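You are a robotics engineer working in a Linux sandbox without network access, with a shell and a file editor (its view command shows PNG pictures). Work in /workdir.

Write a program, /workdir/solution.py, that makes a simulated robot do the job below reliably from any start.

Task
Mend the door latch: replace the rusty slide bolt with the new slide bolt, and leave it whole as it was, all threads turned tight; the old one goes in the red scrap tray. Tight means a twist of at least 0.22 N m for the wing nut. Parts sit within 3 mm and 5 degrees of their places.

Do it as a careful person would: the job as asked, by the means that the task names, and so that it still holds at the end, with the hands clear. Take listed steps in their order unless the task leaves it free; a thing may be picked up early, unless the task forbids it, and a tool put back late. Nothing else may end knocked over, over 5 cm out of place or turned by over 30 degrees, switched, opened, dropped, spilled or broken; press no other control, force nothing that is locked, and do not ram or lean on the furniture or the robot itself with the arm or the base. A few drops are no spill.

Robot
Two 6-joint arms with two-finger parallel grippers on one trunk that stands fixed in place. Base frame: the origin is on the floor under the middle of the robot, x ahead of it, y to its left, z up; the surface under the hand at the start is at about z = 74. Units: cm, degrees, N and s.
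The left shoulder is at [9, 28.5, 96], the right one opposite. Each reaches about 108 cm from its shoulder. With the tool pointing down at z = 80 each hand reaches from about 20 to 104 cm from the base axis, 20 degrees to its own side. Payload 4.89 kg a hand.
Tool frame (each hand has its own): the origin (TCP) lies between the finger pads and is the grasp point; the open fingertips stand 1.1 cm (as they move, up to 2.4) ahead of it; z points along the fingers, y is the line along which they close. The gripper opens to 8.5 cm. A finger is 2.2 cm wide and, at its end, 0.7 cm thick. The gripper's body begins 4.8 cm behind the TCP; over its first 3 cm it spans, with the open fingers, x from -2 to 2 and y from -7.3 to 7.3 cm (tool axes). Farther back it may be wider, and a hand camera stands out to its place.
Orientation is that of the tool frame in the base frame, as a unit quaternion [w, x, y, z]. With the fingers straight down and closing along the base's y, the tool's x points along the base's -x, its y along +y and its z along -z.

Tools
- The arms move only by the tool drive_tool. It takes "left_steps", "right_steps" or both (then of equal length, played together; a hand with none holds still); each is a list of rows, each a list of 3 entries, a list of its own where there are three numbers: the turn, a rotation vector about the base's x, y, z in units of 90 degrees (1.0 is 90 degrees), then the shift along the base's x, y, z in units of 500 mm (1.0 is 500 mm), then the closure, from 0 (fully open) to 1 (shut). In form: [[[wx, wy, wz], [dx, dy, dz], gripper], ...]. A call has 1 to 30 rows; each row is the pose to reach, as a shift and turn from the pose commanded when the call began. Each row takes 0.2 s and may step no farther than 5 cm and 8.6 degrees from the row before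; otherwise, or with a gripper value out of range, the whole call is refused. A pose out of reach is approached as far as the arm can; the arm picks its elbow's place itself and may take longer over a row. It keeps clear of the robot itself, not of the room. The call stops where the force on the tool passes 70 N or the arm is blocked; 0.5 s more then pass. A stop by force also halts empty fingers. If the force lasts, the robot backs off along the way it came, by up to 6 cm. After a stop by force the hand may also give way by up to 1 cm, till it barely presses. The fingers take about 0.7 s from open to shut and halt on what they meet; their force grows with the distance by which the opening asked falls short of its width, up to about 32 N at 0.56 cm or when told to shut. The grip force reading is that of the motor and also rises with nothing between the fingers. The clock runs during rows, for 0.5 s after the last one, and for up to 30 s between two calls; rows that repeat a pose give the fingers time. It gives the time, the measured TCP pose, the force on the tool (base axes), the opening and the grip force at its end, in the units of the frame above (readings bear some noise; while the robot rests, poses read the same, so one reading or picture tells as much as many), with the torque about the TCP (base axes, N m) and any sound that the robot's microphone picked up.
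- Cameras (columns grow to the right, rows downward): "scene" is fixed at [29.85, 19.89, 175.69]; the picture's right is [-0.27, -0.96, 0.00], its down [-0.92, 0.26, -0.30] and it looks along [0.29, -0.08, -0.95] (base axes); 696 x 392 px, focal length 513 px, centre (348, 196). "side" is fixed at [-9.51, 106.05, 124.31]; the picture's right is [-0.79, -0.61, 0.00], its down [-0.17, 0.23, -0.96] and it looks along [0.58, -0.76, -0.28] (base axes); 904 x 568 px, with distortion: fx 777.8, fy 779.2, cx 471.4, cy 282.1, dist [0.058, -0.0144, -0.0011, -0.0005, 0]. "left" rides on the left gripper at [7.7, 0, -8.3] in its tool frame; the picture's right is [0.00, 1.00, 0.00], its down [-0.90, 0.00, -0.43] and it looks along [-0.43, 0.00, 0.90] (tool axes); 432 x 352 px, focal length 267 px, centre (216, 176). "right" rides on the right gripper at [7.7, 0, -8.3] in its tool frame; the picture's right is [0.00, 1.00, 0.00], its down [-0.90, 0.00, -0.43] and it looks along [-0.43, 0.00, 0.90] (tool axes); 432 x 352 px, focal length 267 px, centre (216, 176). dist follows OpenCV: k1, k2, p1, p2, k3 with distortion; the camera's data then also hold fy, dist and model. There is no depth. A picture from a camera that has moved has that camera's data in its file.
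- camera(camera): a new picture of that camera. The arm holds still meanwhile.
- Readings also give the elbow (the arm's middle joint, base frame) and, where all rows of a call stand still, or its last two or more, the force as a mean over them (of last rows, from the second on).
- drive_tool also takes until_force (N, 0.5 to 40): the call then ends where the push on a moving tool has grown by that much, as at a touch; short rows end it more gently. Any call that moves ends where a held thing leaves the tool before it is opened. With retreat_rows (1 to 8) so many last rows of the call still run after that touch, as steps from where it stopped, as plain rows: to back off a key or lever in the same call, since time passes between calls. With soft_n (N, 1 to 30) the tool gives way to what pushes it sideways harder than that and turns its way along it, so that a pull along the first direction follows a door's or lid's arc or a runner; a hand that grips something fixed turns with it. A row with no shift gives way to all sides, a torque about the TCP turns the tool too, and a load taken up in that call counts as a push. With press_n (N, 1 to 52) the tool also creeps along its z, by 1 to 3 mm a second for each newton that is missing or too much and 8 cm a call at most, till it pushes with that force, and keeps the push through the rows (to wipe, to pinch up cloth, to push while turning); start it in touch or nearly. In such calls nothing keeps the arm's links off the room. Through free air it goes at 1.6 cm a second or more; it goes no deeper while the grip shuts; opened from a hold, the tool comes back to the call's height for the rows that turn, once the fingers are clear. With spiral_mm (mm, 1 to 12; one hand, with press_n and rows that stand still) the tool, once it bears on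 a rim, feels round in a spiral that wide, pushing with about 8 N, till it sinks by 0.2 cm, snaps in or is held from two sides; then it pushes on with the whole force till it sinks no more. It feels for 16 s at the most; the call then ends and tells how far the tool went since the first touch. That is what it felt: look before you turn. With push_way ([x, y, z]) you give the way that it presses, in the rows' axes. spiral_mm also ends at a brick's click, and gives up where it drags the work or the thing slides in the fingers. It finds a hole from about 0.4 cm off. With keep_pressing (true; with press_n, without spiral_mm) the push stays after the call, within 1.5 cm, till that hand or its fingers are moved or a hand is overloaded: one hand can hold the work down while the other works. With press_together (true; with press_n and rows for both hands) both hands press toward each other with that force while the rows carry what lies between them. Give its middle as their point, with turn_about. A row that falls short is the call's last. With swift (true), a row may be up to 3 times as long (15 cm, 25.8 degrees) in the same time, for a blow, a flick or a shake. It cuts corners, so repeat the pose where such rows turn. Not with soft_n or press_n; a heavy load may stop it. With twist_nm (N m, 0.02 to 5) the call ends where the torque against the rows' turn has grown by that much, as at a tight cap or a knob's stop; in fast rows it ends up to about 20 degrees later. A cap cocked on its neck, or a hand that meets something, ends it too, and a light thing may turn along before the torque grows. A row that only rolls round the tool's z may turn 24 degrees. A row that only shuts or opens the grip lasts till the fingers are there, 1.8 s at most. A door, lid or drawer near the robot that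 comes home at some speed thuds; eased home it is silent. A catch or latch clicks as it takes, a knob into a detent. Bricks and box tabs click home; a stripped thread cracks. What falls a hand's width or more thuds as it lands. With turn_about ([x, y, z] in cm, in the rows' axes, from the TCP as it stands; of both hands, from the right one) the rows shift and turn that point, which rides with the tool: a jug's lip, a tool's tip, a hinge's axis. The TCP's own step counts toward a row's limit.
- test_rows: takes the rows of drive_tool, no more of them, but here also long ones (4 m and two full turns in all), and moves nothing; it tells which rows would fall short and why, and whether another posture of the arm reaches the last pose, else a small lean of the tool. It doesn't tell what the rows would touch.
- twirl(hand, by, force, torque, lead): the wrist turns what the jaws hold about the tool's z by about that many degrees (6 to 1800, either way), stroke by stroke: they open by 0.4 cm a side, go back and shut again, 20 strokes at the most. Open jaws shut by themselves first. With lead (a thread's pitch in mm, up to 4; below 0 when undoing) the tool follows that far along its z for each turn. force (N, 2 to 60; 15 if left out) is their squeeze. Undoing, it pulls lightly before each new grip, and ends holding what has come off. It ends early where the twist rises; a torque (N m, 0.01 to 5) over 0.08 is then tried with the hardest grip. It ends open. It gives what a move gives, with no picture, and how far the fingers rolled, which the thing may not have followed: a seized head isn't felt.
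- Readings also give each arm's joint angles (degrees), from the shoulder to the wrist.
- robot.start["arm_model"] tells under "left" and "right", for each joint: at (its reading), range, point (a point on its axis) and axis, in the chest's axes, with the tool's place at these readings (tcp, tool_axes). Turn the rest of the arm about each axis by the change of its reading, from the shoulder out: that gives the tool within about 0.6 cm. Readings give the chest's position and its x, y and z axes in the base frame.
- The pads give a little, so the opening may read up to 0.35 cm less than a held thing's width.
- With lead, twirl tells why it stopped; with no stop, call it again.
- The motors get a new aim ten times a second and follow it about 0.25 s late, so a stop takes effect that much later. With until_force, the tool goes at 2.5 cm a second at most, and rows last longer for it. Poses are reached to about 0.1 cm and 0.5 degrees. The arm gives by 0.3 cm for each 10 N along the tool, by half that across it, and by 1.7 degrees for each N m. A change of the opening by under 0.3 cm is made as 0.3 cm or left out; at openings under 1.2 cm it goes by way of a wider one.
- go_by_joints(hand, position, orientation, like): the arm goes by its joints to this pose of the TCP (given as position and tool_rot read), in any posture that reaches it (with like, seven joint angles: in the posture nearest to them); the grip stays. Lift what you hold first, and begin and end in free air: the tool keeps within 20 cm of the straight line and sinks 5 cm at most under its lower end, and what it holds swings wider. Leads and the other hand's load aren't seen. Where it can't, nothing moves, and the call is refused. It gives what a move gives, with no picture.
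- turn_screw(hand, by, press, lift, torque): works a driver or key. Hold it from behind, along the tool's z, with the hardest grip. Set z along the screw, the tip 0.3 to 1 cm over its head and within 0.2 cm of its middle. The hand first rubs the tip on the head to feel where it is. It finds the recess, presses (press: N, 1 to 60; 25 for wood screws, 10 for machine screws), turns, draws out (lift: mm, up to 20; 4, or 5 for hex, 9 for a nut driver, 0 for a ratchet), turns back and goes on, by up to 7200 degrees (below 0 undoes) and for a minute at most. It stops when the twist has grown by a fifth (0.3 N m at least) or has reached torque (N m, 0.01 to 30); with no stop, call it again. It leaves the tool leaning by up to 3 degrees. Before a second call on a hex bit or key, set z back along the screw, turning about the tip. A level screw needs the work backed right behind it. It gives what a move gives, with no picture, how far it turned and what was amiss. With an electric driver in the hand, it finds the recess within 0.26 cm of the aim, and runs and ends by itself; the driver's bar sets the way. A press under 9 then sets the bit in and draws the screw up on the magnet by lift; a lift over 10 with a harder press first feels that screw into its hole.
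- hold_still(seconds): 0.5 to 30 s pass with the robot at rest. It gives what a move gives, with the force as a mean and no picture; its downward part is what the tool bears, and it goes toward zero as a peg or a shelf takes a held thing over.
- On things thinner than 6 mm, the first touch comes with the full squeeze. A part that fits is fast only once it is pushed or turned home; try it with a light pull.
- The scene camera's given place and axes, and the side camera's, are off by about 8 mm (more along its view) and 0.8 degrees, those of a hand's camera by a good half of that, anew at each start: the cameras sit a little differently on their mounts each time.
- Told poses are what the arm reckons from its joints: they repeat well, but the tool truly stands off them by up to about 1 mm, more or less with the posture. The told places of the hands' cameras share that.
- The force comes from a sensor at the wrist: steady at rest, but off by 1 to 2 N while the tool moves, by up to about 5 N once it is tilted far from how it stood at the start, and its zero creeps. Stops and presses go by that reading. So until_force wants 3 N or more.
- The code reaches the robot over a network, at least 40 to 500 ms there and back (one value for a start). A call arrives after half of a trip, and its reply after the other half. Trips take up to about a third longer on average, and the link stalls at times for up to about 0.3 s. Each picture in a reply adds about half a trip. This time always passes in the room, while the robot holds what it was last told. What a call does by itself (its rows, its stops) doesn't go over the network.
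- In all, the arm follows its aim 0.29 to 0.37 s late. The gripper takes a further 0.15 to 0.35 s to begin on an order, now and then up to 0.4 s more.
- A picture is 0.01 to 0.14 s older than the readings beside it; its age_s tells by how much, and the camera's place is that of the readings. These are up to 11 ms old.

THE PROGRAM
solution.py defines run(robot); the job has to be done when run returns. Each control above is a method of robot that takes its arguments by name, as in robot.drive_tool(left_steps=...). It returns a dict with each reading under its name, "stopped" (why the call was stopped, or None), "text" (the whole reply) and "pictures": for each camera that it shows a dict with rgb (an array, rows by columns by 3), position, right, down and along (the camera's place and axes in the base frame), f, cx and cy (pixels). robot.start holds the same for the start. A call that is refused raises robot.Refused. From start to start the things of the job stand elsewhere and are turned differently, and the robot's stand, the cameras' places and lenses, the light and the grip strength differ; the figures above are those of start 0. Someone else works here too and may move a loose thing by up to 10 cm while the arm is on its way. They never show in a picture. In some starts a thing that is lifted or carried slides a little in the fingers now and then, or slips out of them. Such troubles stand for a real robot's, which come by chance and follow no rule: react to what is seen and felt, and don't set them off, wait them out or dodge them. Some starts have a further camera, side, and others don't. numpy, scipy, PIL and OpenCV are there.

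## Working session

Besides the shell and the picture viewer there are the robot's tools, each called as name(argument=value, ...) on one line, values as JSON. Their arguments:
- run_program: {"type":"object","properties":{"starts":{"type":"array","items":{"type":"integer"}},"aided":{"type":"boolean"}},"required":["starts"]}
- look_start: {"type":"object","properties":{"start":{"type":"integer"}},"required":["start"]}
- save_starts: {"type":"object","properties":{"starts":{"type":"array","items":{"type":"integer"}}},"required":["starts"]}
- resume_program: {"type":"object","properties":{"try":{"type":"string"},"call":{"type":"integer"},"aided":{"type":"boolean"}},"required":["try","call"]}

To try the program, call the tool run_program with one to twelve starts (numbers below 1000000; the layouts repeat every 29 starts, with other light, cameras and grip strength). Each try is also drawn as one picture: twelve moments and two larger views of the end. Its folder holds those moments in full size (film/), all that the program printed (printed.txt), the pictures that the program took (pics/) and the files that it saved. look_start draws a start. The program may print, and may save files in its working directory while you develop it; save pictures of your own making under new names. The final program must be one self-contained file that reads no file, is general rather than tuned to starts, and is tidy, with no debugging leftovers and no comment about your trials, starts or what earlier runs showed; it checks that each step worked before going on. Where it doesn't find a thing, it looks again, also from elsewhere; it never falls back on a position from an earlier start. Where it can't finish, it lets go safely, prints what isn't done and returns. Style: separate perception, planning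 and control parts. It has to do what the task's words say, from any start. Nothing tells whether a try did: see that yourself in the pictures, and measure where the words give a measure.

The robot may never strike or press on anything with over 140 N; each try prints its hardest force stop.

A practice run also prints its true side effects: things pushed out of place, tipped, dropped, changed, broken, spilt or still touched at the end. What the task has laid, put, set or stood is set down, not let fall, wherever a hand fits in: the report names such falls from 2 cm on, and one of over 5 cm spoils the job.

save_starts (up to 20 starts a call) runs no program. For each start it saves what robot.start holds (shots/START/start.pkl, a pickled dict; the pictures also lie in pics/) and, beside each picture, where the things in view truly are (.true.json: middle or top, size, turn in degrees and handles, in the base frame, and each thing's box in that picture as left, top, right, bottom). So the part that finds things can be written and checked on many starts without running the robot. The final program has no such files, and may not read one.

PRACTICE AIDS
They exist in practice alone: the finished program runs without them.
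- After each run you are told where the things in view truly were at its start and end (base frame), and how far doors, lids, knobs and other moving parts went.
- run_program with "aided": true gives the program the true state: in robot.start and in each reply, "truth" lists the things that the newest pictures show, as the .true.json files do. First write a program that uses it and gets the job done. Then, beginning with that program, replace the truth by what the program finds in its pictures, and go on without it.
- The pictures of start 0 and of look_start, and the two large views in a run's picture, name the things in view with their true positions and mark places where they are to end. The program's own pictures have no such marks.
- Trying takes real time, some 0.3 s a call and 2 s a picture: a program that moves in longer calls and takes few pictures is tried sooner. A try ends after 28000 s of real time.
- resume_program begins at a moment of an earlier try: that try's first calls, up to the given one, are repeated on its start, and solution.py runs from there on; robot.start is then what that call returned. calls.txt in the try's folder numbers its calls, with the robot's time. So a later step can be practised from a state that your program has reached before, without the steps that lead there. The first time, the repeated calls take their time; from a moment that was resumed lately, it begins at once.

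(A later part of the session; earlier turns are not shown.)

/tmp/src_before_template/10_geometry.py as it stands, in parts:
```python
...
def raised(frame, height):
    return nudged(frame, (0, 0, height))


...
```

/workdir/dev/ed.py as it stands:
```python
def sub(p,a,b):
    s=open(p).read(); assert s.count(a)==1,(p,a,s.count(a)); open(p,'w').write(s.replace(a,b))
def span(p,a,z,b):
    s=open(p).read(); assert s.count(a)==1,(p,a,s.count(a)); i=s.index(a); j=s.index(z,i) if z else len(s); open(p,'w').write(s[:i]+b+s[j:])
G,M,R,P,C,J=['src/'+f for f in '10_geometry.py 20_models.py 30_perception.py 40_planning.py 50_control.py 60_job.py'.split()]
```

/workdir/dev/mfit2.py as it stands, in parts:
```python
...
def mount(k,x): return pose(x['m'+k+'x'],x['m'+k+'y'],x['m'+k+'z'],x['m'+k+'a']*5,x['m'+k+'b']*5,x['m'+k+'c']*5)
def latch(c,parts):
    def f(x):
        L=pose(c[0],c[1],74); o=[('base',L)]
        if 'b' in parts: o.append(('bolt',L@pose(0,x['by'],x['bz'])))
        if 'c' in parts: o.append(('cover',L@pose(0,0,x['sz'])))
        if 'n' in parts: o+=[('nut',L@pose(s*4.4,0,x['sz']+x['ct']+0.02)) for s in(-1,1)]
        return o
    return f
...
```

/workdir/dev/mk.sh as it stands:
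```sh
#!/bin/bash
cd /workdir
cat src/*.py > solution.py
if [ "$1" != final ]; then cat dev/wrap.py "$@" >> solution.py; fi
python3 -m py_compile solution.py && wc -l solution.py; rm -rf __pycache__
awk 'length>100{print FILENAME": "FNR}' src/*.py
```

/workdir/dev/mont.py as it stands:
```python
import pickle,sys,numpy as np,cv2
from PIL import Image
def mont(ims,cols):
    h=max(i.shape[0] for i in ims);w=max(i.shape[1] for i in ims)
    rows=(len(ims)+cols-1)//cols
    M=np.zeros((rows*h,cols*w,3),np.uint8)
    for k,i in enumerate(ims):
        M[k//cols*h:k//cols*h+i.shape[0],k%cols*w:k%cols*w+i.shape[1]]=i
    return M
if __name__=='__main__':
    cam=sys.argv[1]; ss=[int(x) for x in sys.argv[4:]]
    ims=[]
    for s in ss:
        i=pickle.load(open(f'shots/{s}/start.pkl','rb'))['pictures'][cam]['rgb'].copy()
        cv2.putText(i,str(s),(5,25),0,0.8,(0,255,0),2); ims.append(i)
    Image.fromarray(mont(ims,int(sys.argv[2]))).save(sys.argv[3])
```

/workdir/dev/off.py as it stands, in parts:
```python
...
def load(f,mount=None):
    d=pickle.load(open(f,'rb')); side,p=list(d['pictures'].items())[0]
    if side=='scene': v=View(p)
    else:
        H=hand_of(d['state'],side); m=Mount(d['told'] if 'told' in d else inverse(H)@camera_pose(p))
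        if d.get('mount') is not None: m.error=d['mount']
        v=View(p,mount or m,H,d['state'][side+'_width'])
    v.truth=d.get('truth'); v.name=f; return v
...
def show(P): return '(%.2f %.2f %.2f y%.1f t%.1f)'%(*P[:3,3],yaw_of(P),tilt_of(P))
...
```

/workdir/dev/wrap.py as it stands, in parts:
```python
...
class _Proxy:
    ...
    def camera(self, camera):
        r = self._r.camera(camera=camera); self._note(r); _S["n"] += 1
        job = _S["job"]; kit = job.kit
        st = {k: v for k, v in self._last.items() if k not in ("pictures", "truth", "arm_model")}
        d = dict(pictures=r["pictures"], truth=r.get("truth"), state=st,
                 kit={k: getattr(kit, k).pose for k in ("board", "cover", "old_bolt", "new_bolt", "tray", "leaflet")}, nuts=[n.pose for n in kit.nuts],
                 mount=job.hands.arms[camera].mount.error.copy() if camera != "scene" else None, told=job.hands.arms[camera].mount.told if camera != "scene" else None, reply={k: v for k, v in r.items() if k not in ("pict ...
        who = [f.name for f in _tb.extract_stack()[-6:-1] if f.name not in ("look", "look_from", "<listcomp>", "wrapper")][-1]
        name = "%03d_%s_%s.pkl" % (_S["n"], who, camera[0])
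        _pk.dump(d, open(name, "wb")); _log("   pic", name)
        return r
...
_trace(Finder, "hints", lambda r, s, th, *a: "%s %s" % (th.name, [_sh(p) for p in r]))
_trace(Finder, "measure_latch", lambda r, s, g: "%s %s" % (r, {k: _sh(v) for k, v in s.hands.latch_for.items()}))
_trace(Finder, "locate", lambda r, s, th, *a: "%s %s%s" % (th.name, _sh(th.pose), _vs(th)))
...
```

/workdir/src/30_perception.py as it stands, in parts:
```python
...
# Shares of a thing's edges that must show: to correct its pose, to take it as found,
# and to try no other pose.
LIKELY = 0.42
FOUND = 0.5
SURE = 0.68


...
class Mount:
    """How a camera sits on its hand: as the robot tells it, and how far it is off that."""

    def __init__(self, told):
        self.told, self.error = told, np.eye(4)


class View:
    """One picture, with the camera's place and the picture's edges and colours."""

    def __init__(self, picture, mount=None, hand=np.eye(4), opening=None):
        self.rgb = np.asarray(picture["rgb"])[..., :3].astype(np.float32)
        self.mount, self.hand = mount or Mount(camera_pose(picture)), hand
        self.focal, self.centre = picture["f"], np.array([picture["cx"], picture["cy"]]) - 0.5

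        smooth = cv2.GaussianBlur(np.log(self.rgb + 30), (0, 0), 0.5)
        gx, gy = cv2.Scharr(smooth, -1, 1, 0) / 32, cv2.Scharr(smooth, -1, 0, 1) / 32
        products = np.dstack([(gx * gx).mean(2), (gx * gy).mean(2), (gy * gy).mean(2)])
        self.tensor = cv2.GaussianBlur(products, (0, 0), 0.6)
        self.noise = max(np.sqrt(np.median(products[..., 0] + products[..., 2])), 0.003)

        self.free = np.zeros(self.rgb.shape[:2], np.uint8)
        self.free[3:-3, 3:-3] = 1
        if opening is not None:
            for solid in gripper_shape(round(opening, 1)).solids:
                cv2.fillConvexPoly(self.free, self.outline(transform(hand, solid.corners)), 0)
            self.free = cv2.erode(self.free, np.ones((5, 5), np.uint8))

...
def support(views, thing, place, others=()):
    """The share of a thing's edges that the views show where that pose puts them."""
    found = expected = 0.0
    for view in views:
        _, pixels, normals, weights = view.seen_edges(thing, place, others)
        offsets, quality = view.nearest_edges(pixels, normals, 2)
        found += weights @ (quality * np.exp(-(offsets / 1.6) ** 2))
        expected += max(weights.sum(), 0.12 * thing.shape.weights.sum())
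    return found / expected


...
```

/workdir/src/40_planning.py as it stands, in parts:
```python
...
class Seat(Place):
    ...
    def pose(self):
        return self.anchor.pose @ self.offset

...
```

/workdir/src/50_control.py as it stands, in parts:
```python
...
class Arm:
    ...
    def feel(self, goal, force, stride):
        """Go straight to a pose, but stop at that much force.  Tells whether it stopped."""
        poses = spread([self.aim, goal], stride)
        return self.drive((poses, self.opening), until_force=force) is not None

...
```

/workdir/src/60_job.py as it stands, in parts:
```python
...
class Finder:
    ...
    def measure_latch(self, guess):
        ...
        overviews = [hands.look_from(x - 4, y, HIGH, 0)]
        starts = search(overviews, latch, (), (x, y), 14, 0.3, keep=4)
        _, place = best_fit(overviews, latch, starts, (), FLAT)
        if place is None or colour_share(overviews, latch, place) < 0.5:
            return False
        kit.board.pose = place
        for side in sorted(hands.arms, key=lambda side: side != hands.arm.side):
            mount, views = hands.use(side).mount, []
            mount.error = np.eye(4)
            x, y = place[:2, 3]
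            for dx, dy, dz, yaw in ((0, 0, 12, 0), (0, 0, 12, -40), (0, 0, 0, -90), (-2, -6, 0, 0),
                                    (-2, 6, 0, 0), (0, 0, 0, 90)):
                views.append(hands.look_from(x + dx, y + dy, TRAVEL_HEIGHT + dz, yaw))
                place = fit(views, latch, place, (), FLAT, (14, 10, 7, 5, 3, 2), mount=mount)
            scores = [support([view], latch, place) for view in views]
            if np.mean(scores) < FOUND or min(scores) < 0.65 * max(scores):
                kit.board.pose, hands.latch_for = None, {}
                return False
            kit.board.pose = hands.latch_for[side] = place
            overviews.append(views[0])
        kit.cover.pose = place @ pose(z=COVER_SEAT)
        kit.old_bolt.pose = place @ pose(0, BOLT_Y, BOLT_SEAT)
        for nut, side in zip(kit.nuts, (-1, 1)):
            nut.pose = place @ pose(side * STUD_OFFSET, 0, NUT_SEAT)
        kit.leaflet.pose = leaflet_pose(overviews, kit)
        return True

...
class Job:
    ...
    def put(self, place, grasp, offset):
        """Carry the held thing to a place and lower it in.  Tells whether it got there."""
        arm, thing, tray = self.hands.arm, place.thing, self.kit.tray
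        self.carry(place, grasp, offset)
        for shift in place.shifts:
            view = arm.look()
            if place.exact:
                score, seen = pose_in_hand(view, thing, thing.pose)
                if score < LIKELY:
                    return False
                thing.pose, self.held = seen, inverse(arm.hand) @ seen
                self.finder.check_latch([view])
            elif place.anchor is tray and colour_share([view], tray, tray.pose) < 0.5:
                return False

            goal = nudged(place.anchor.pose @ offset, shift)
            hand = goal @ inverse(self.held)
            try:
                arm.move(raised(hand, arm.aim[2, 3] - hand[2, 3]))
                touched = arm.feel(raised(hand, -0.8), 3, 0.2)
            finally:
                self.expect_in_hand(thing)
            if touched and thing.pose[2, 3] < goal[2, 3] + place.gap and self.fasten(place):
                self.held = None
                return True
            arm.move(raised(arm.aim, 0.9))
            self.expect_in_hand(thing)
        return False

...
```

```bash
cd /workdir; cat > /tmp/e3.py <<'EOF'
exec(open('dev/ed.py').read())
sub(R,"np.log(self.rgb + 30), (0, 0), 0.5)","np.log(self.rgb + 30), (0, 0), 0.7)")
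sub(R,'''    """How a camera sits on its hand: as the robot tells it, and how far it is off that."""

    def __init__(self, told):
        self.told, self.error = told, np.eye(4)
''','''    """How a camera sits on its hand: as the robot tells it, and how far it is off that.

    Its `clarity` is below 1 if blur and grain hide edges that a good camera would show.
    """

    def __init__(self, told):
        self.told, self.error, self.clarity = told, np.eye(4), 1.0
''')
sub(R,"found += weights @ (quality * np.exp(-(offsets / 1.6) ** 2))","found += weights @ (quality * np.exp(-(offsets / 1.6) ** 2)) / view.mount.clarity")
sub(R,"""# and to try no other pose.
LIKELY = 0.42
FOUND = 0.5
SURE = 0.68
""","""# and to try no other pose.  The last is what a good camera shows of the latch.
LIKELY = 0.42
FOUND = 0.5
SURE = 0.68
CRISP = 0.76
""")
sub(J,"            mount.error = np.eye(4)\n","            mount.error, mount.clarity = np.eye(4), 1.0\n")
sub(J,"if np.mean(scores) < FOUND or","if np.mean(scores) < LIKELY or")
sub(J,"""            kit.board.pose = hands.latch_for[side] = place
""","""            kit.board.pose = hands.latch_for[side] = place
            mount.clarity = min(np.mean(scores) / CRISP, 1)
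""")
EOF
python3 /tmp/e3.py; sed -i 's/mount=job.hands.arms\[camera\].mount.error.copy() if camera != "scene" else None,/mount=job.hands.arms[camera].mount.error.copy() if camera != "scene" else None, clarity=job.hands.arms[camera].mount.clarity if camera != "scene" else 1,/' dev/wrap.py; sed -i "s/        if d.get('mount') is not None: m.error=d\['mount'\]/&\n        m.clarity=d.get('clarity',1)/" dev/off.py; sed -i 's/_trace(Finder, "measure_latch", lambda r, s, g: "%s %s" % (r, {k: _sh(v) for k, v in s.hands.latch_for.items()}))/_trace(Finder, "measure_latch", lambda r, s, g: "%s %s" % (r, {k: _sh(v) + " c%.2f" % s.hands.arms[k].mount.clarity for k, v in s.hands.latch_for.items()}))/' dev/wrap.py; dev/mk.sh dev/inject.py; grep -c clarity dev/wrap.py dev/off.py
# insertion details
for s in 344 345 350 353; do echo == $s; grep -h "feel<put\|pose_in_hand\|] put \|] start \|] tighten" runs/019_start$s/log.txt | sed -n '/new bolt/,$p' | cut -c1-175; done
```

```text
1825 solution.py
dev/wrap.py:2
dev/off.py:1
== 344
[306 528] pose_in_hand new bolt 0.72 (74.52 0.69 80.52 y0.6 t0.7) expected (74.52 0.71 81.04 y0.4 t0.7) err [ 0.02  0.02 -0.48] yaw 0.6 truetilt 1.0 cpu 0.3
[308 535]      l feel<put 24 {'until_force': 3} (74.50 1.95 80.68 y-90.3 t0.6) w0.39 F [-0.5 -1.2 -2.3] M [ 0.21 -0.07  0.04] stopped in row 24 (left hand): the force on the t
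[308 535] put new bolt True (74.49 0.69 76.06 y-0.1 t0.2) cpu 0.4
[336 569] pose_in_hand cover 0.68 (74.48 -0.01 82.98 y0.4 t0.2) expected (74.48 -0.01 82.98 y0.3 t0.2) err [-0.03 -0.01 -0.06] yaw 0.4 truetilt 0.0 cpu 0.2
[338 578]      l feel<put 30 {'until_force': 3} (74.53 -3.79 80.31 y0.2 t0.7) w3.20 F [-1.  -1.2 -2.9] M [ 0.1  -0.16  0.02] stopped in row 30 (left hand): the force on the to
[338 578] put cover True (74.51 0.03 77.42 y0.4 t0.3) cpu 0.4
[373 622] pose_in_hand wing nut 0.75 (78.85 0.03 81.37 y0.1 t0.6) expected (78.85 0.03 81.37 y0.1 t0.6) err [-0.05  0.02 -0.07] yaw 0.1 truetilt 1.0 cpu 0.2
[375 628]      l feel<put 19 {'until_force': 3} (78.90 -0.03 81.16 y90.3 t1.3) w1.69 F [-0.7 -1.  -0.4] M [ 0.14 -0.09  0.05] stopped in row 17 (left hand): the force on the t
[378 636] start True h4.44 cpu 0.0
[417 748] tighten True h3.73 cpu 0.0
[417 748] put wing nut True (78.89 -0.02 77.73 y-67.3 t0.0) cpu 0.6
[453 795] pose_in_hand wing nut 0.79 (70.04 0.00 81.35 y-179.9 t0.4) expected (70.04 -0.00 81.36 y179.9 t0.4) err [-0.06 -0.    0.01] yaw 0.1 truetilt 0.0 cpu 0.2
[455 800]      l feel<put 19 {'until_force': 3} (70.10 -0.03 81.17 y90.2 t0.9) w1.69 F [-0.3 -0.7 -0.4] M [ 0.08 -0.04  0.03] stopped in row 17 (left hand): the force on the t
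[458 809] start True h4.44 cpu 0.0
[497 922] tighten True h3.73 cpu 0.1
[497 922] put wing nut True (70.08 0.01 77.73 y-65.3 t0.0) cpu 0.7
== 345
[272 503] pose_in_hand new bolt 0.64 (69.56 10.90 80.44 y-0.1 t0.1) expected (69.55 10.89 80.99 y0.1 t0.1) err [ 0.06  0.09 -0.56] yaw -0.1 truetilt 0.0 cpu 0.2
[274 510]      l feel<put 24 {'until_force': 3} (69.60 12.09 80.69 y90.0 t0.3) w0.39 F [-1.  -1.  -2.4] M [ 0.08 -0.18  0.02] stopped in row 24 (left hand): the force on the t
[274 510] put new bolt True (69.61 10.81 76.03 y-0.1 t0.1) cpu 0.4
[302 546] pose_in_hand cover 0.56 (69.63 10.11 82.86 y0.3 t0.1) expected (69.62 10.10 82.92 y0.1 t0.1) err [ 0.13  0.11 -0.08] yaw 0.3 truetilt 0.0 cpu 0.3
[304 554]      l feel<put 30 {'until_force': 3} (69.56 6.34 80.28 y0.0 t0.2) w3.20 F [-0.1 -0.8 -2.1] M [ 0.14  0.04 -0.01] stopped in row 30 (left hand): the force on the too
[304 554] put cover True (69.57 10.15 77.36 y0.3 t0.0) cpu 0.5
[340 606] pose_in_hand wing nut 0.62 (74.03 10.10 81.40 y-0.3 t0.1) expected (74.03 10.09 81.41 y-0.2 t0.1) err [ 0.04  0.1  -0.04] yaw -0.3 truetilt 1.0 cpu 0.2
[342 612]      l feel<put 19 {'until_force': 3} (73.98 10.12 81.14 y89.8 t0.4) w1.68 F [-0.5 -0.3  0.9] M [0.06 0.   0.02] stopped in row 18 (left hand): the force on the tool
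[345 620] start True h4.44 cpu 0.0
[384 730] tighten True h3.73 cpu 0.0
[384 730] put wing nut True (74.00 10.07 77.73 y-68.1 t0.0) cpu 0.6
[420 777] pose_in_hand wing nut 0.67 (65.16 10.05 81.38 y179.9 t0.3) expected (65.16 10.05 81.39 y180.0 t0.3) err [ 0.06  0.06 -0.06] yaw -0.1 truetilt 0.0 cpu 0.2
[422 783]      l feel<put 19 {'until_force': 3} (65.19 10.11 81.17 y90.0 t0.1) w1.68 F [-0.5 -0.2 -0.2] M [ 0.1  -0.07  0.01] stopped in row 18 (left hand): the force on the t
[425 791] start True h4.44 cpu 0.0
[466 903] tighten True h3.73 cpu 0.1
[466 903] put wing nut True (65.19 10.05 77.73 y-68.7 t0.0) cpu 0.7
== 350
[273 579] pose_in_hand new bolt 0.77 (69.62 10.76 80.89 y-0.3 t0.2) expected (69.59 10.75 80.99 y-0.1 t0.2) err [ 0.12  0.05 -0.11] yaw -0.3 truetilt 0.0 cpu 0.2
[275 587]      l feel<put 26 {'until_force': 3} (69.56 12.03 80.72 y89.8 t0.5) w0.40 F [-1.   0.1 -1.5] M [ 0.05 -0.03  0.04] stopped in row 25 (left hand): the force on the t
[275 587] put new bolt True (69.60 10.74 76.51 y-0.3 t0.2) cpu 0.4
[303 627] pose_in_hand cover 0.73 (69.57 10.02 82.95 y0.1 t0.1) expected (69.57 10.01 82.96 y-0.1 t0.1) err [0.07 0.02 0.01] yaw 0.1 truetilt 0.0 cpu 0.2
[305 637]      l feel<put 30 {'until_force': 3} (69.60 6.19 80.29 y-0.7 t0.4) w3.19 F [-0.7  0.2 -2.3] M [-0.14 -0.11 -0.02] stopped in row 30 (left hand): the force on the to
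[305 637] put cover True (69.62 10.00 77.38 y-0.4 t0.2) cpu 0.4
[340 688] pose_in_hand wing nut 0.74 (73.93 10.02 81.41 y179.6 t0.4) expected (73.93 10.03 81.39 y179.8 t0.4) err [ 0.03  0.02 -0.03] yaw -0.4 truetilt 0.0 cpu 0.2
[342 695]      l feel<put 19 {'until_force': 3} (73.94 10.00 81.15 y90.0 t0.7) w1.67 F [-0.4  0.1 -0.3] M [-0.01  0.02  0.  ] stopped in row 17 (left hand): the force on the t
[345 704] start True h4.44 cpu 0.0
[388 834] tighten True h3.72 cpu 0.1
[388 834] put wing nut True (73.95 10.04 77.72 y-72.5 t0.0) cpu 0.6
[423 887] pose_in_hand wing nut 0.78 (65.14 10.11 81.40 y179.8 t0.2) expected (65.14 10.11 81.39 y179.8 t0.2) err [ 0.04  0.   -0.04] yaw -0.2 truetilt 1.0 cpu 0.2
[425 893]      l feel<put 19 {'until_force': 3} (65.12 10.01 81.19 y90.0 t0.5) w1.67 F [0.  0.1 0.8] M [ 0.02 -0.02 -0.03] stopped in row 17 (left hand): the force on the tool
[428 902] start True h4.44 cpu 0.0
[472 1032] tighten True h3.73 cpu 0.1
[472 1032] put wing nut True (65.13 10.00 77.73 y-68.2 t0.0) cpu 0.8
== 353
[271 577] pose_in_hand new bolt 0.59 (74.41 -9.22 80.80 y0.3 t0.4) expected (74.44 -9.21 81.02 y0.2 t0.4) err [-0.1   0.07 -0.2 ] yaw 0.3 truetilt 1.0 cpu 0.2
[273 585]      r feel<put 25 {'until_force': 3} (74.51 -8.05 80.71 y-90.0 t0.4) w0.40 F [ 0.1  0.2 -0.9] M [-0.14  0.05  0.  ] stopped in row 25 (right hand): the force on the
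[273 585] put new bolt True (74.49 -9.23 76.38 y0.3 t0.2) cpu 0.3
[301 626] pose_in_hand cover 0.56 (74.51 -9.96 82.97 y0.7 t0.3) expected (74.50 -9.96 83.02 y0.4 t0.3) err [ 0.01  0.03 -0.07] yaw 0.7 truetilt 0.0 cpu 0.2
[303 635]      r feel<put 30 {'until_force': 3} (74.47 -13.78 80.28 y0.0 t0.1) w3.20 F [ 0.1  0.9 -1.7] M [-0.18  0.15  0.  ] stopped in row 30 (right hand): the force on the 
[303 635] put cover True (74.50 -9.99 77.34 y0.2 t0.1) cpu 0.4
[358 723] pose_in_hand wing nut 0.61 (78.92 -9.95 81.44 y-0.7 t0.3) expected (78.90 -9.96 81.45 y0.1 t0.3) err [0.02 0.04 0.  ] yaw -0.7 truetilt 0.0 cpu 0.2
[360 729]      r feel<put 19 {'until_force': 3} (78.89 -9.97 81.13 y90.5 t0.3) w1.68 F [ 0.3 -0.3  1.5] M [0.03 0.05 0.  ] stopped in row 17 (right hand): the force on the too
[363 738] start True h4.44 cpu 0.0
[403 858] tighten True h3.73 cpu 0.1
[403 858] put wing nut True (78.93 -9.95 77.73 y-69.7 t0.0) cpu 0.7
[439 915] pose_in_hand wing nut 0.67 (70.08 -9.96 81.39 y179.5 t0.4) expected (70.06 -9.97 81.41 y179.9 t0.4) err [-0.01  0.04 -0.05] yaw -0.5 truetilt 0.0 cpu 0.2
[441 921]      r feel<put 19 {'until_force': 3} (70.13 -9.97 81.15 y91.0 t0.7) w1.68 F [0.7 0.  0.6] M [0.04 0.02 0.01] stopped in row 17 (right hand): the force on the tool c
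[444 930] start True h4.44 cpu 0.0
[486 1055] tighten True h3.73 cpu 0.1
[486 1055] put wing nut True (70.11 -9.96 77.73 y-68.0 t0.0) cpu 0.7
```

```bash
cd /workdir; python3 - <<'EOF'
exec(open('dev/ed.py').read())
sub(J,"touched = arm.feel(raised(hand, -0.8), 3, 0.2)","touched = arm.feel(raised(hand, -1.5), 3, 0.2)")
EOF
dev/mk.sh dev/inject.py
```

```text
1825 solution.py
```

run_program(starts=[341,354,355,356,357,358,359,360,361,362,363,364], aided=true)

```text
start 341: the program ran to its end; ended at 1135 s after 551 calls; force stops 0; side effects: none; picture: runs/020_start341/film.png
truly, at the start (base frame, cm): new slide bolt middle [73.2, 24.5, 76.0], turned 176.0 degrees; latch cover middle [64.5, -5.0, 78.7], turned -90.0 degrees; wing nut middle [60.1, -5.0, 78.8], turned -90.0 degrees; wing nut middle [68.9, -5.0, 78.8], turned -90.0 degrees; rusty slide bolt middle [64.5, -4.2, 78.6], turned -90.0 degrees; red scrap tray top [65.5, -32.5, 74.4], turned -90.0 degrees; red scrap tray middle [65.5, -32.5, 75.5], turned -90.0 degrees; leaflet middle [90.6, -7.2, 87.3], turned -89.0 degrees
truly, at the end (base frame, cm): new slide bolt middle [73.2, 24.5, 76.0], turned 176.0 degrees; latch cover middle [45.5, -5.0, 75.3], turned -90.0 degrees; wing nut middle [42.5, -19.0, 75.1], turned 90.0 degrees; wing nut middle [49.5, -18.9, 75.1], turned 91.0 degrees; rusty slide bolt middle [65.3, -32.4, 76.4], turned 0.0 degrees; red scrap tray top [65.5, -32.5, 74.4], turned -90.0 degrees; red scrap tray middle [65.5, -32.5, 75.5], turned -90.0 degrees
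wing nut: it slipped in the fingers
wing nut: it slipped in the fingers
cover: it slipped in the fingers
rusty bolt: it slipped in the fingers
Stopped: the rusty bolt was not found.  Not done: putting the rusty bolt in the tray; fitting the new bolt and the cover; tightening the wing nuts; checking the latch.
calls 551 clock 1135.0 pics 132

start 354: the program ran to its end; ended at 702 s after 381 calls; force stops 0; side effects: none; picture: runs/020_start354/film.png
truly, at the start (base frame, cm): new slide bolt middle [72.6, 35.3, 76.0], turned 133.0 degrees; latch cover middle [69.5, 0.0, 78.7], turned -90.0 degrees; wing nut middle [65.1, 0.0, 78.8], turned -90.0 degrees; wing nut middle [73.9, 0.0, 78.8], turned -90.0 degrees; rusty slide bolt middle [69.5, 0.8, 78.6], turned -90.0 degrees; red scrap tray top [70.5, -27.5, 74.4], turned -90.0 degrees; red scrap tray middle [70.5, -27.5, 75.5], turned -90.0 degrees
truly, at the end (base frame, cm): new slide bolt middle [72.6, 35.3, 76.0], turned 133.0 degrees; latch cover middle [69.5, 0.0, 78.8], turned -90.0 degrees; wing nut middle [49.6, -12.2, 75.1], turned 95.0 degrees; wing nut middle [64.2, -9.5, 77.1], turned -102.0 degrees; rusty slide bolt middle [69.5, 0.8, 78.6], turned -90.0 degrees; red scrap tray top [70.5, -27.5, 74.4], turned -90.0 degrees
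wing nut: it slipped in the fingers
wing nut: it slipped in the fingers
wing nut: it slipped in the fingers
wing nut: it slipped in the fingers
Stopped: the wing nut did not get to its place.  Not done: taking off the wing nuts; taking off the cover; putting the rusty bolt in the tray; fitting the new bolt and the cover; tightening the wing nuts; checking the latch.
calls 381 clock 701.8 pics 66

start 355: the program ran to its end; ended at 1308 s after 806 calls; force stops 0; side effects: none; picture: runs/020_start355/film.png
truly, at the start (base frame, cm): new slide bolt middle [60.8, 23.2, 76.0], turned -167.0 degrees; latch cover middle [69.5, 5.0, 78.7], turned -90.0 degrees; wing nut middle [65.1, 5.0, 78.8], turned -90.0 degrees; wing nut middle [73.9, 5.0, 78.8], turned -90.0 degrees; rusty slide bolt middle [69.5, 5.8, 78.6], turned -90.0 degrees; red scrap tray top [70.5, -22.5, 74.4], turned -90.0 degrees; red scrap tray middle [70.5, -22.5, 75.5], turned -90.0 degrees
truly, at the end (base frame, cm): new slide bolt middle [69.5, 5.8, 78.6], turned -90.0 degrees; latch cover middle [69.5, 5.0, 78.7], turned -90.0 degrees; wing nut middle [65.1, 5.0, 78.8], turned 52.0 degrees; wing nut middle [73.9, 5.0, 78.8], turned 52.0 degrees; rusty slide bolt middle [70.7, -22.5, 76.4], turned 0.0 degrees; red scrap tray top [70.5, -22.5, 74.4], turned -90.0 degrees
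wing nut: it slipped in the fingers
wing nut: it slipped in the fingers
cover: it slipped in the fingers
rusty bolt: it slipped in the fingers
new bolt: it slipped in the fingers
cover: it slipped in the fingers
wing nut: it slipped in the fingers
wing nut: it slipped in the fingers
The latch is mended.
calls 806 clock 1307.8 pics 152

start 356: the program ran to its end; ended at 1296 s after 803 calls; force stops 0; side effects: none; picture: runs/020_start356/film.png
truly, at the start (base frame, cm): new slide bolt middle [70.8, 34.4, 76.0], turned -8.0 degrees; latch cover middle [69.5, 5.0, 78.7], turned -90.0 degrees; wing nut middle [65.1, 5.0, 78.8], turned -90.0 degrees; wing nut middle [73.9, 5.0, 78.8], turned -90.0 degrees; rusty slide bolt middle [69.5, 5.8, 78.6], turned -90.0 degrees; red scrap tray top [70.5, -22.5, 74.4], turned -90.0 degrees; red scrap tray middle [70.5, -22.5, 75.5], turned -90.0 degrees
truly, at the end (base frame, cm): new slide bolt middle [69.5, 5.7, 78.6], turned -90.0 degrees; latch cover middle [69.5, 4.9, 78.7], turned -90.0 degrees; wing nut middle [65.1, 5.0, 78.8], turned -126.0 degrees; wing nut middle [73.9, 5.0, 78.8], turned 49.0 degrees; rusty slide bolt middle [70.3, -22.4, 76.4], turned 0.0 degrees; red scrap tray top [70.5, -22.5, 74.4], turned -90.0 degrees
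wing nut: it slipped in the fingers
wing nut: it slipped in the fingers
cover: it slipped in the fingers
rusty bolt: it slipped in the fingers
new bolt: it slipped in the fingers
cover: it slipped in the fingers
wing nut: it slipped in the fingers
wing nut: it slipped in the fingers
wing nut: it slipped in the fingers
The latch is mended.
calls 803 clock 1295.5 pics 151

start 357: the program ran to its end; ended at 1195 s after 765 calls; force stops 0; side effects: none; picture: runs/020_start357/film.png
truly, at the start (base frame, cm): new slide bolt middle [61.8, 21.7, 76.0], turned -106.0 degrees; latch cover middle [74.5, -5.0, 78.7], turned -90.0 degrees; wing nut middle [70.1, -5.0, 78.8], turned -90.0 degrees; wing nut middle [78.9, -5.0, 78.8], turned -90.0 degrees; rusty slide bolt middle [74.5, -4.2, 78.6], turned -90.0 degrees; red scrap tray top [75.5, -32.5, 74.4], turned -90.0 degrees; red scrap tray middle [75.5, -32.5, 75.5], turned -90.0 degrees
truly, at the end (base frame, cm): new slide bolt middle [74.5, -4.3, 78.6], turned -90.0 degrees; latch cover middle [74.5, -5.0, 78.7], turned -90.0 degrees; wing nut middle [70.1, -5.0, 78.8], turned -127.0 degrees; wing nut middle [78.9, -5.0, 78.8], turned 52.0 degrees; rusty slide bolt middle [75.3, -32.3, 76.4], turned -180.0 degrees; red scrap tray top [75.5, -32.5, 74.4], turned -90.0 degrees
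wing nut: it slipped in the fingers
wing nut: it slipped in the fingers
cover: it slipped in the fingers
rusty bolt: it slipped in the fingers
new bolt: it slipped in the fingers
cover: it slipped in the fingers
wing nut: it slipped in the fingers
wing nut: it slipped in the fingers
The latch is mended.
calls 765 clock 1195.0 pics 142

start 358: the program ran to its end; ended at 1275 s after 826 calls; force stops 0; side effects: none; picture: runs/020_start358/film.png
truly, at the start (base frame, cm): new slide bolt middle [72.9, 17.5, 76.0], turned -8.0 degrees; latch cover middle [69.5, -5.0, 78.7], turned -90.0 degrees; wing nut middle [65.1, -5.0, 78.8], turned -90.0 degrees; wing nut middle [73.9, -5.0, 78.8], turned -90.0 degrees; rusty slide bolt middle [69.5, -4.2, 78.6], turned -90.0 degrees; red scrap tray top [70.5, -32.5, 74.4], turned -90.0 degrees; red scrap tray middle [70.5, -32.5, 75.5], turned -90.0 degrees
truly, at the end (base frame, cm): new slide bolt middle [69.6, -4.4, 78.6], turned -90.0 degrees; latch cover middle [69.5, -5.0, 78.7], turned -90.0 degrees; wing nut middle [65.1, -5.0, 78.8], turned 53.0 degrees; wing nut middle [73.9, -5.0, 78.8], turned 54.0 degrees; rusty slide bolt middle [70.3, -32.4, 76.4], turned 0.0 degrees; red scrap tray top [70.5, -32.5, 74.4], turned -90.0 degrees
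wing nut: it slipped in the fingers
wing nut: it slipped in the fingers
cover: it slipped in the fingers
rusty bolt: it slipped in the fingers
new bolt: it slipped in the fingers
new bolt: it slipped in the fingers
cover: it is no longer where it was
cover: it slipped in the fingers
cover: it slipped in the fingers
wing nut: it slipped in the fingers
wing nut: it slipped in the fingers
The latch is mended.
calls 826 clock 1274.5 pics 158

start 359: the program ran to its end; ended at 1381 s after 805 calls; force stops 0; side effects: none; picture: runs/020_start359/film.png
truly, at the start (base frame, cm): new slide bolt middle [67.6, 31.0, 76.0], turned 39.0 degrees; latch cover middle [79.5, 10.0, 78.7], turned -90.0 degrees; wing nut middle [75.1, 10.0, 78.8], turned -90.0 degrees; wing nut middle [83.9, 10.0, 78.8], turned -90.0 degrees; rusty slide bolt middle [79.5, 10.8, 78.6], turned -90.0 degrees; red scrap tray top [80.5, -17.5, 74.4], turned -90.0 degrees; red scrap tray middle [80.5, -17.5, 75.5], turned -90.0 degrees
truly, at the end (base frame, cm): new slide bolt middle [79.5, 10.8, 78.6], turned -90.0 degrees; latch cover middle [79.5, 10.0, 78.7], turned -90.0 degrees; wing nut middle [75.1, 10.0, 78.8], turned 53.0 degrees; wing nut middle [83.9, 10.0, 78.8], turned 55.0 degrees; rusty slide bolt middle [80.7, -17.4, 76.4], turned 0.0 degrees; red scrap tray top [80.5, -17.5, 74.4], turned -90.0 degrees
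wing nut: it slipped in the fingers
wing nut: it slipped in the fingers
cover: it slipped in the fingers
rusty bolt: it slipped in the fingers
new bolt: it slipped in the fingers
cover: it slipped in the fingers
wing nut: it slipped in the fingers
wing nut: it slipped in the fingers
The latch is mended.
calls 805 clock 1381.2 pics 152

start 360: the program ran to its end; ended at 1439 s after 837 calls; force stops 0; side effects: none; picture: runs/020_start360/film.png
truly, at the start (base frame, cm): new slide bolt middle [47.7, 21.7, 76.0], turned -151.0 degrees; latch cover middle [64.5, 0.0, 78.7], turned -90.0 degrees; wing nut middle [60.1, 0.0, 78.8], turned -90.0 degrees; wing nut middle [68.9, 0.0, 78.8], turned -90.0 degrees; rusty slide bolt middle [64.5, 0.8, 78.6], turned -90.0 degrees; red scrap tray top [65.5, -27.5, 74.4], turned -90.0 degrees; red scrap tray middle [65.5, -27.5, 75.5], turned -90.0 degrees
truly, at the end (base frame, cm): new slide bolt middle [64.5, 0.8, 78.6], turned -90.0 degrees; latch cover middle [64.5, 0.0, 78.7], turned -90.0 degrees; wing nut middle [60.1, 0.0, 78.8], turned -124.0 degrees; wing nut middle [68.9, 0.0, 78.8], turned 53.0 degrees; rusty slide bolt middle [65.8, -27.3, 76.4], turned 0.0 degrees; red scrap tray top [65.5, -27.5, 74.4], turned -90.0 degrees; red scrap tray middle [65.5, -27.5, 75.5], turned -90.0 degrees
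wing nut: it slipped in the fingers
wing nut: it slipped in the fingers
cover: it slipped in the fingers
rusty bolt: it slipped in the fingers
new bolt: it slipped in the fingers
cover: it slipped in the fingers
wing nut: it is no longer where it was
wing nut: it slipped in the fingers
wing nut: it slipped in the fingers
The latch is mended.
calls 837 clock 1438.4 pics 162

start 361: the program ran to its end; ended at 1429 s after 812 calls; force stops 0; side effects: none; picture: runs/020_start361/film.png
truly, at the start (base frame, cm): new slide bolt middle [62.1, 26.6, 76.0], turned 144.0 degrees; latch cover middle [69.5, -5.0, 78.7], turned -90.0 degrees; wing nut middle [65.1, -5.0, 78.8], turned -90.0 degrees; wing nut middle [73.9, -5.0, 78.8], turned -90.0 degrees; rusty slide bolt middle [69.5, -4.2, 78.6], turned -90.0 degrees; red scrap tray top [70.5, -32.5, 74.4], turned -90.0 degrees; red scrap tray middle [70.5, -32.5, 75.5], turned -90.0 degrees; leaflet middle [92.0, 6.3, 87.3], turned -81.0 degrees
truly, at the end (base frame, cm): new slide bolt middle [69.5, -4.4, 78.6], turned -90.0 degrees; latch cover middle [69.5, -4.9, 78.7], turned -91.0 degrees; wing nut middle [65.1, -5.0, 78.8], turned 55.0 degrees; wing nut middle [73.9, -5.0, 78.8], turned -127.0 degrees; rusty slide bolt middle [70.8, -32.3, 76.4], turned 0.0 degrees; red scrap tray top [70.5, -32.5, 74.4], turned -90.0 degrees
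wing nut: it slipped in the fingers
wing nut: it slipped in the fingers
cover: it slipped in the fingers
rusty bolt: it slipped in the fingers
new bolt: it slipped in the fingers
cover: it slipped in the fingers
wing nut: it slipped in the fingers
wing nut: it slipped in the fingers
The latch is mended.
calls 812 clock 1429.1 pics 155

start 362: the program ran to its end; ended at 1432 s after 800 calls; force stops 0; side effects: none; picture: runs/020_start362/film.png
truly, at the start (base frame, cm): new slide bolt middle [66.8, 34.0, 76.0], turned -119.0 degrees; latch cover middle [64.5, -5.0, 78.7], turned -90.0 degrees; wing nut middle [60.1, -5.0, 78.8], turned -90.0 degrees; wing nut middle [68.9, -5.0, 78.8], turned -90.0 degrees; rusty slide bolt middle [64.5, -4.2, 78.6], turned -90.0 degrees; red scrap tray top [65.5, -32.5, 74.4], turned -90.0 degrees; red scrap tray middle [65.5, -32.5, 75.5], turned -90.0 degrees; leaflet middle [89.4, -1.9, 87.3], turned -88.0 degrees
truly, at the end (base frame, cm): new slide bolt middle [64.5, -4.3, 78.6], turned -90.0 degrees; latch cover middle [64.5, -5.0, 78.7], turned -90.0 degrees; wing nut middle [68.9, -5.0, 78.8], turned -130.0 degrees; wing nut middle [60.1, -5.0, 78.8], turned 55.0 degrees; rusty slide bolt middle [65.3, -32.4, 76.4], turned 0.0 degrees; red scrap tray top [65.5, -32.5, 74.4], turned -90.0 degrees; red scrap tray middle [65.5, -32.5, 75.5], turned -90.0 degrees
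wing nut: it slipped in the fingers
wing nut: it slipped in the fingers
cover: it slipped in the fingers
rusty bolt: it slipped in the fingers
new bolt: it slipped in the fingers
cover: it slipped in the fingers
wing nut: it slipped in the fingers
wing nut: it slipped in the fingers
The latch is mended.
calls 800 clock 1431.4 pics 151

start 363: the program ran to its end; ended at 1377 s after 784 calls; force stops 0; side effects: none; picture: runs/020_start363/film.png
truly, at the start (base frame, cm): new slide bolt middle [46.8, 9.2, 76.0], turned -40.0 degrees; latch cover middle [74.5, -10.0, 78.7], turned -90.0 degrees; wing nut middle [70.1, -10.0, 78.8], turned -90.0 degrees; wing nut middle [78.9, -10.0, 78.8], turned -90.0 degrees; rusty slide bolt middle [74.5, -9.2, 78.6], turned -90.0 degrees; red scrap tray top [75.5, -37.5, 74.4], turned -90.0 degrees; red scrap tray middle [75.5, -37.5, 75.5], turned -90.0 degrees
truly, at the end (base frame, cm): new slide bolt middle [74.5, -9.2, 78.6], turned -90.0 degrees; latch cover middle [74.5, -10.0, 78.7], turned -90.0 degrees; wing nut middle [70.1, -10.0, 78.8], turned 54.0 degrees; wing nut middle [78.9, -10.0, 78.8], turned -133.0 degrees; rusty slide bolt middle [75.3, -37.7, 76.4], turned -180.0 degrees; red scrap tray top [75.5, -37.5, 74.4], turned -90.0 degrees
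wing nut: it slipped in the fingers
wing nut: it slipped in the fingers
cover: it slipped in the fingers
rusty bolt: it slipped in the fingers
new bolt: it slipped in the fingers
cover: stopped in row 5 (right hand): the held thing left the tool; the commanded pose is now the measured one
wing nut: it slipped in the fingers
wing nut: it slipped in the fingers
The latch is mended.
calls 784 clock 1377.2 pics 145

start 364: the program ran to its end; ended at 1261 s after 765 calls; force stops 0; side effects: none; picture: runs/020_start364/film.png
truly, at the start (base frame, cm): new slide bolt middle [69.7, 28.2, 76.0], turned 94.0 degrees; latch cover middle [79.5, 0.0, 78.7], turned -90.0 degrees; wing nut middle [75.1, 0.0, 78.8], turned -90.0 degrees; wing nut middle [83.9, 0.0, 78.8], turned -90.0 degrees; rusty slide bolt middle [79.5, 0.8, 78.6], turned -90.0 degrees; red scrap tray top [80.5, -27.5, 74.4], turned -90.0 degrees; red scrap tray middle [80.5, -27.5, 75.5], turned -90.0 degrees
truly, at the end (base frame, cm): new slide bolt middle [79.5, 0.7, 78.6], turned -90.0 degrees; latch cover middle [79.5, 0.0, 78.7], turned -90.0 degrees; wing nut middle [75.1, 0.0, 78.8], turned 54.0 degrees; wing nut middle [83.9, 0.0, 78.8], turned 55.0 degrees; rusty slide bolt middle [80.8, -27.3, 76.4], turned 0.0 degrees; red scrap tray top [80.5, -27.5, 74.4], turned -90.0 degrees
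wing nut: it slipped in the fingers
wing nut: it slipped in the fingers
cover: it slipped in the fingers
rusty bolt: it slipped in the fingers
new bolt: it slipped in the fingers
cover: it slipped in the fingers
wing nut: it slipped in the fingers
wing nut: it slipped in the fingers
The latch is mended.
calls 765 clock 1260.6 pics 135
```

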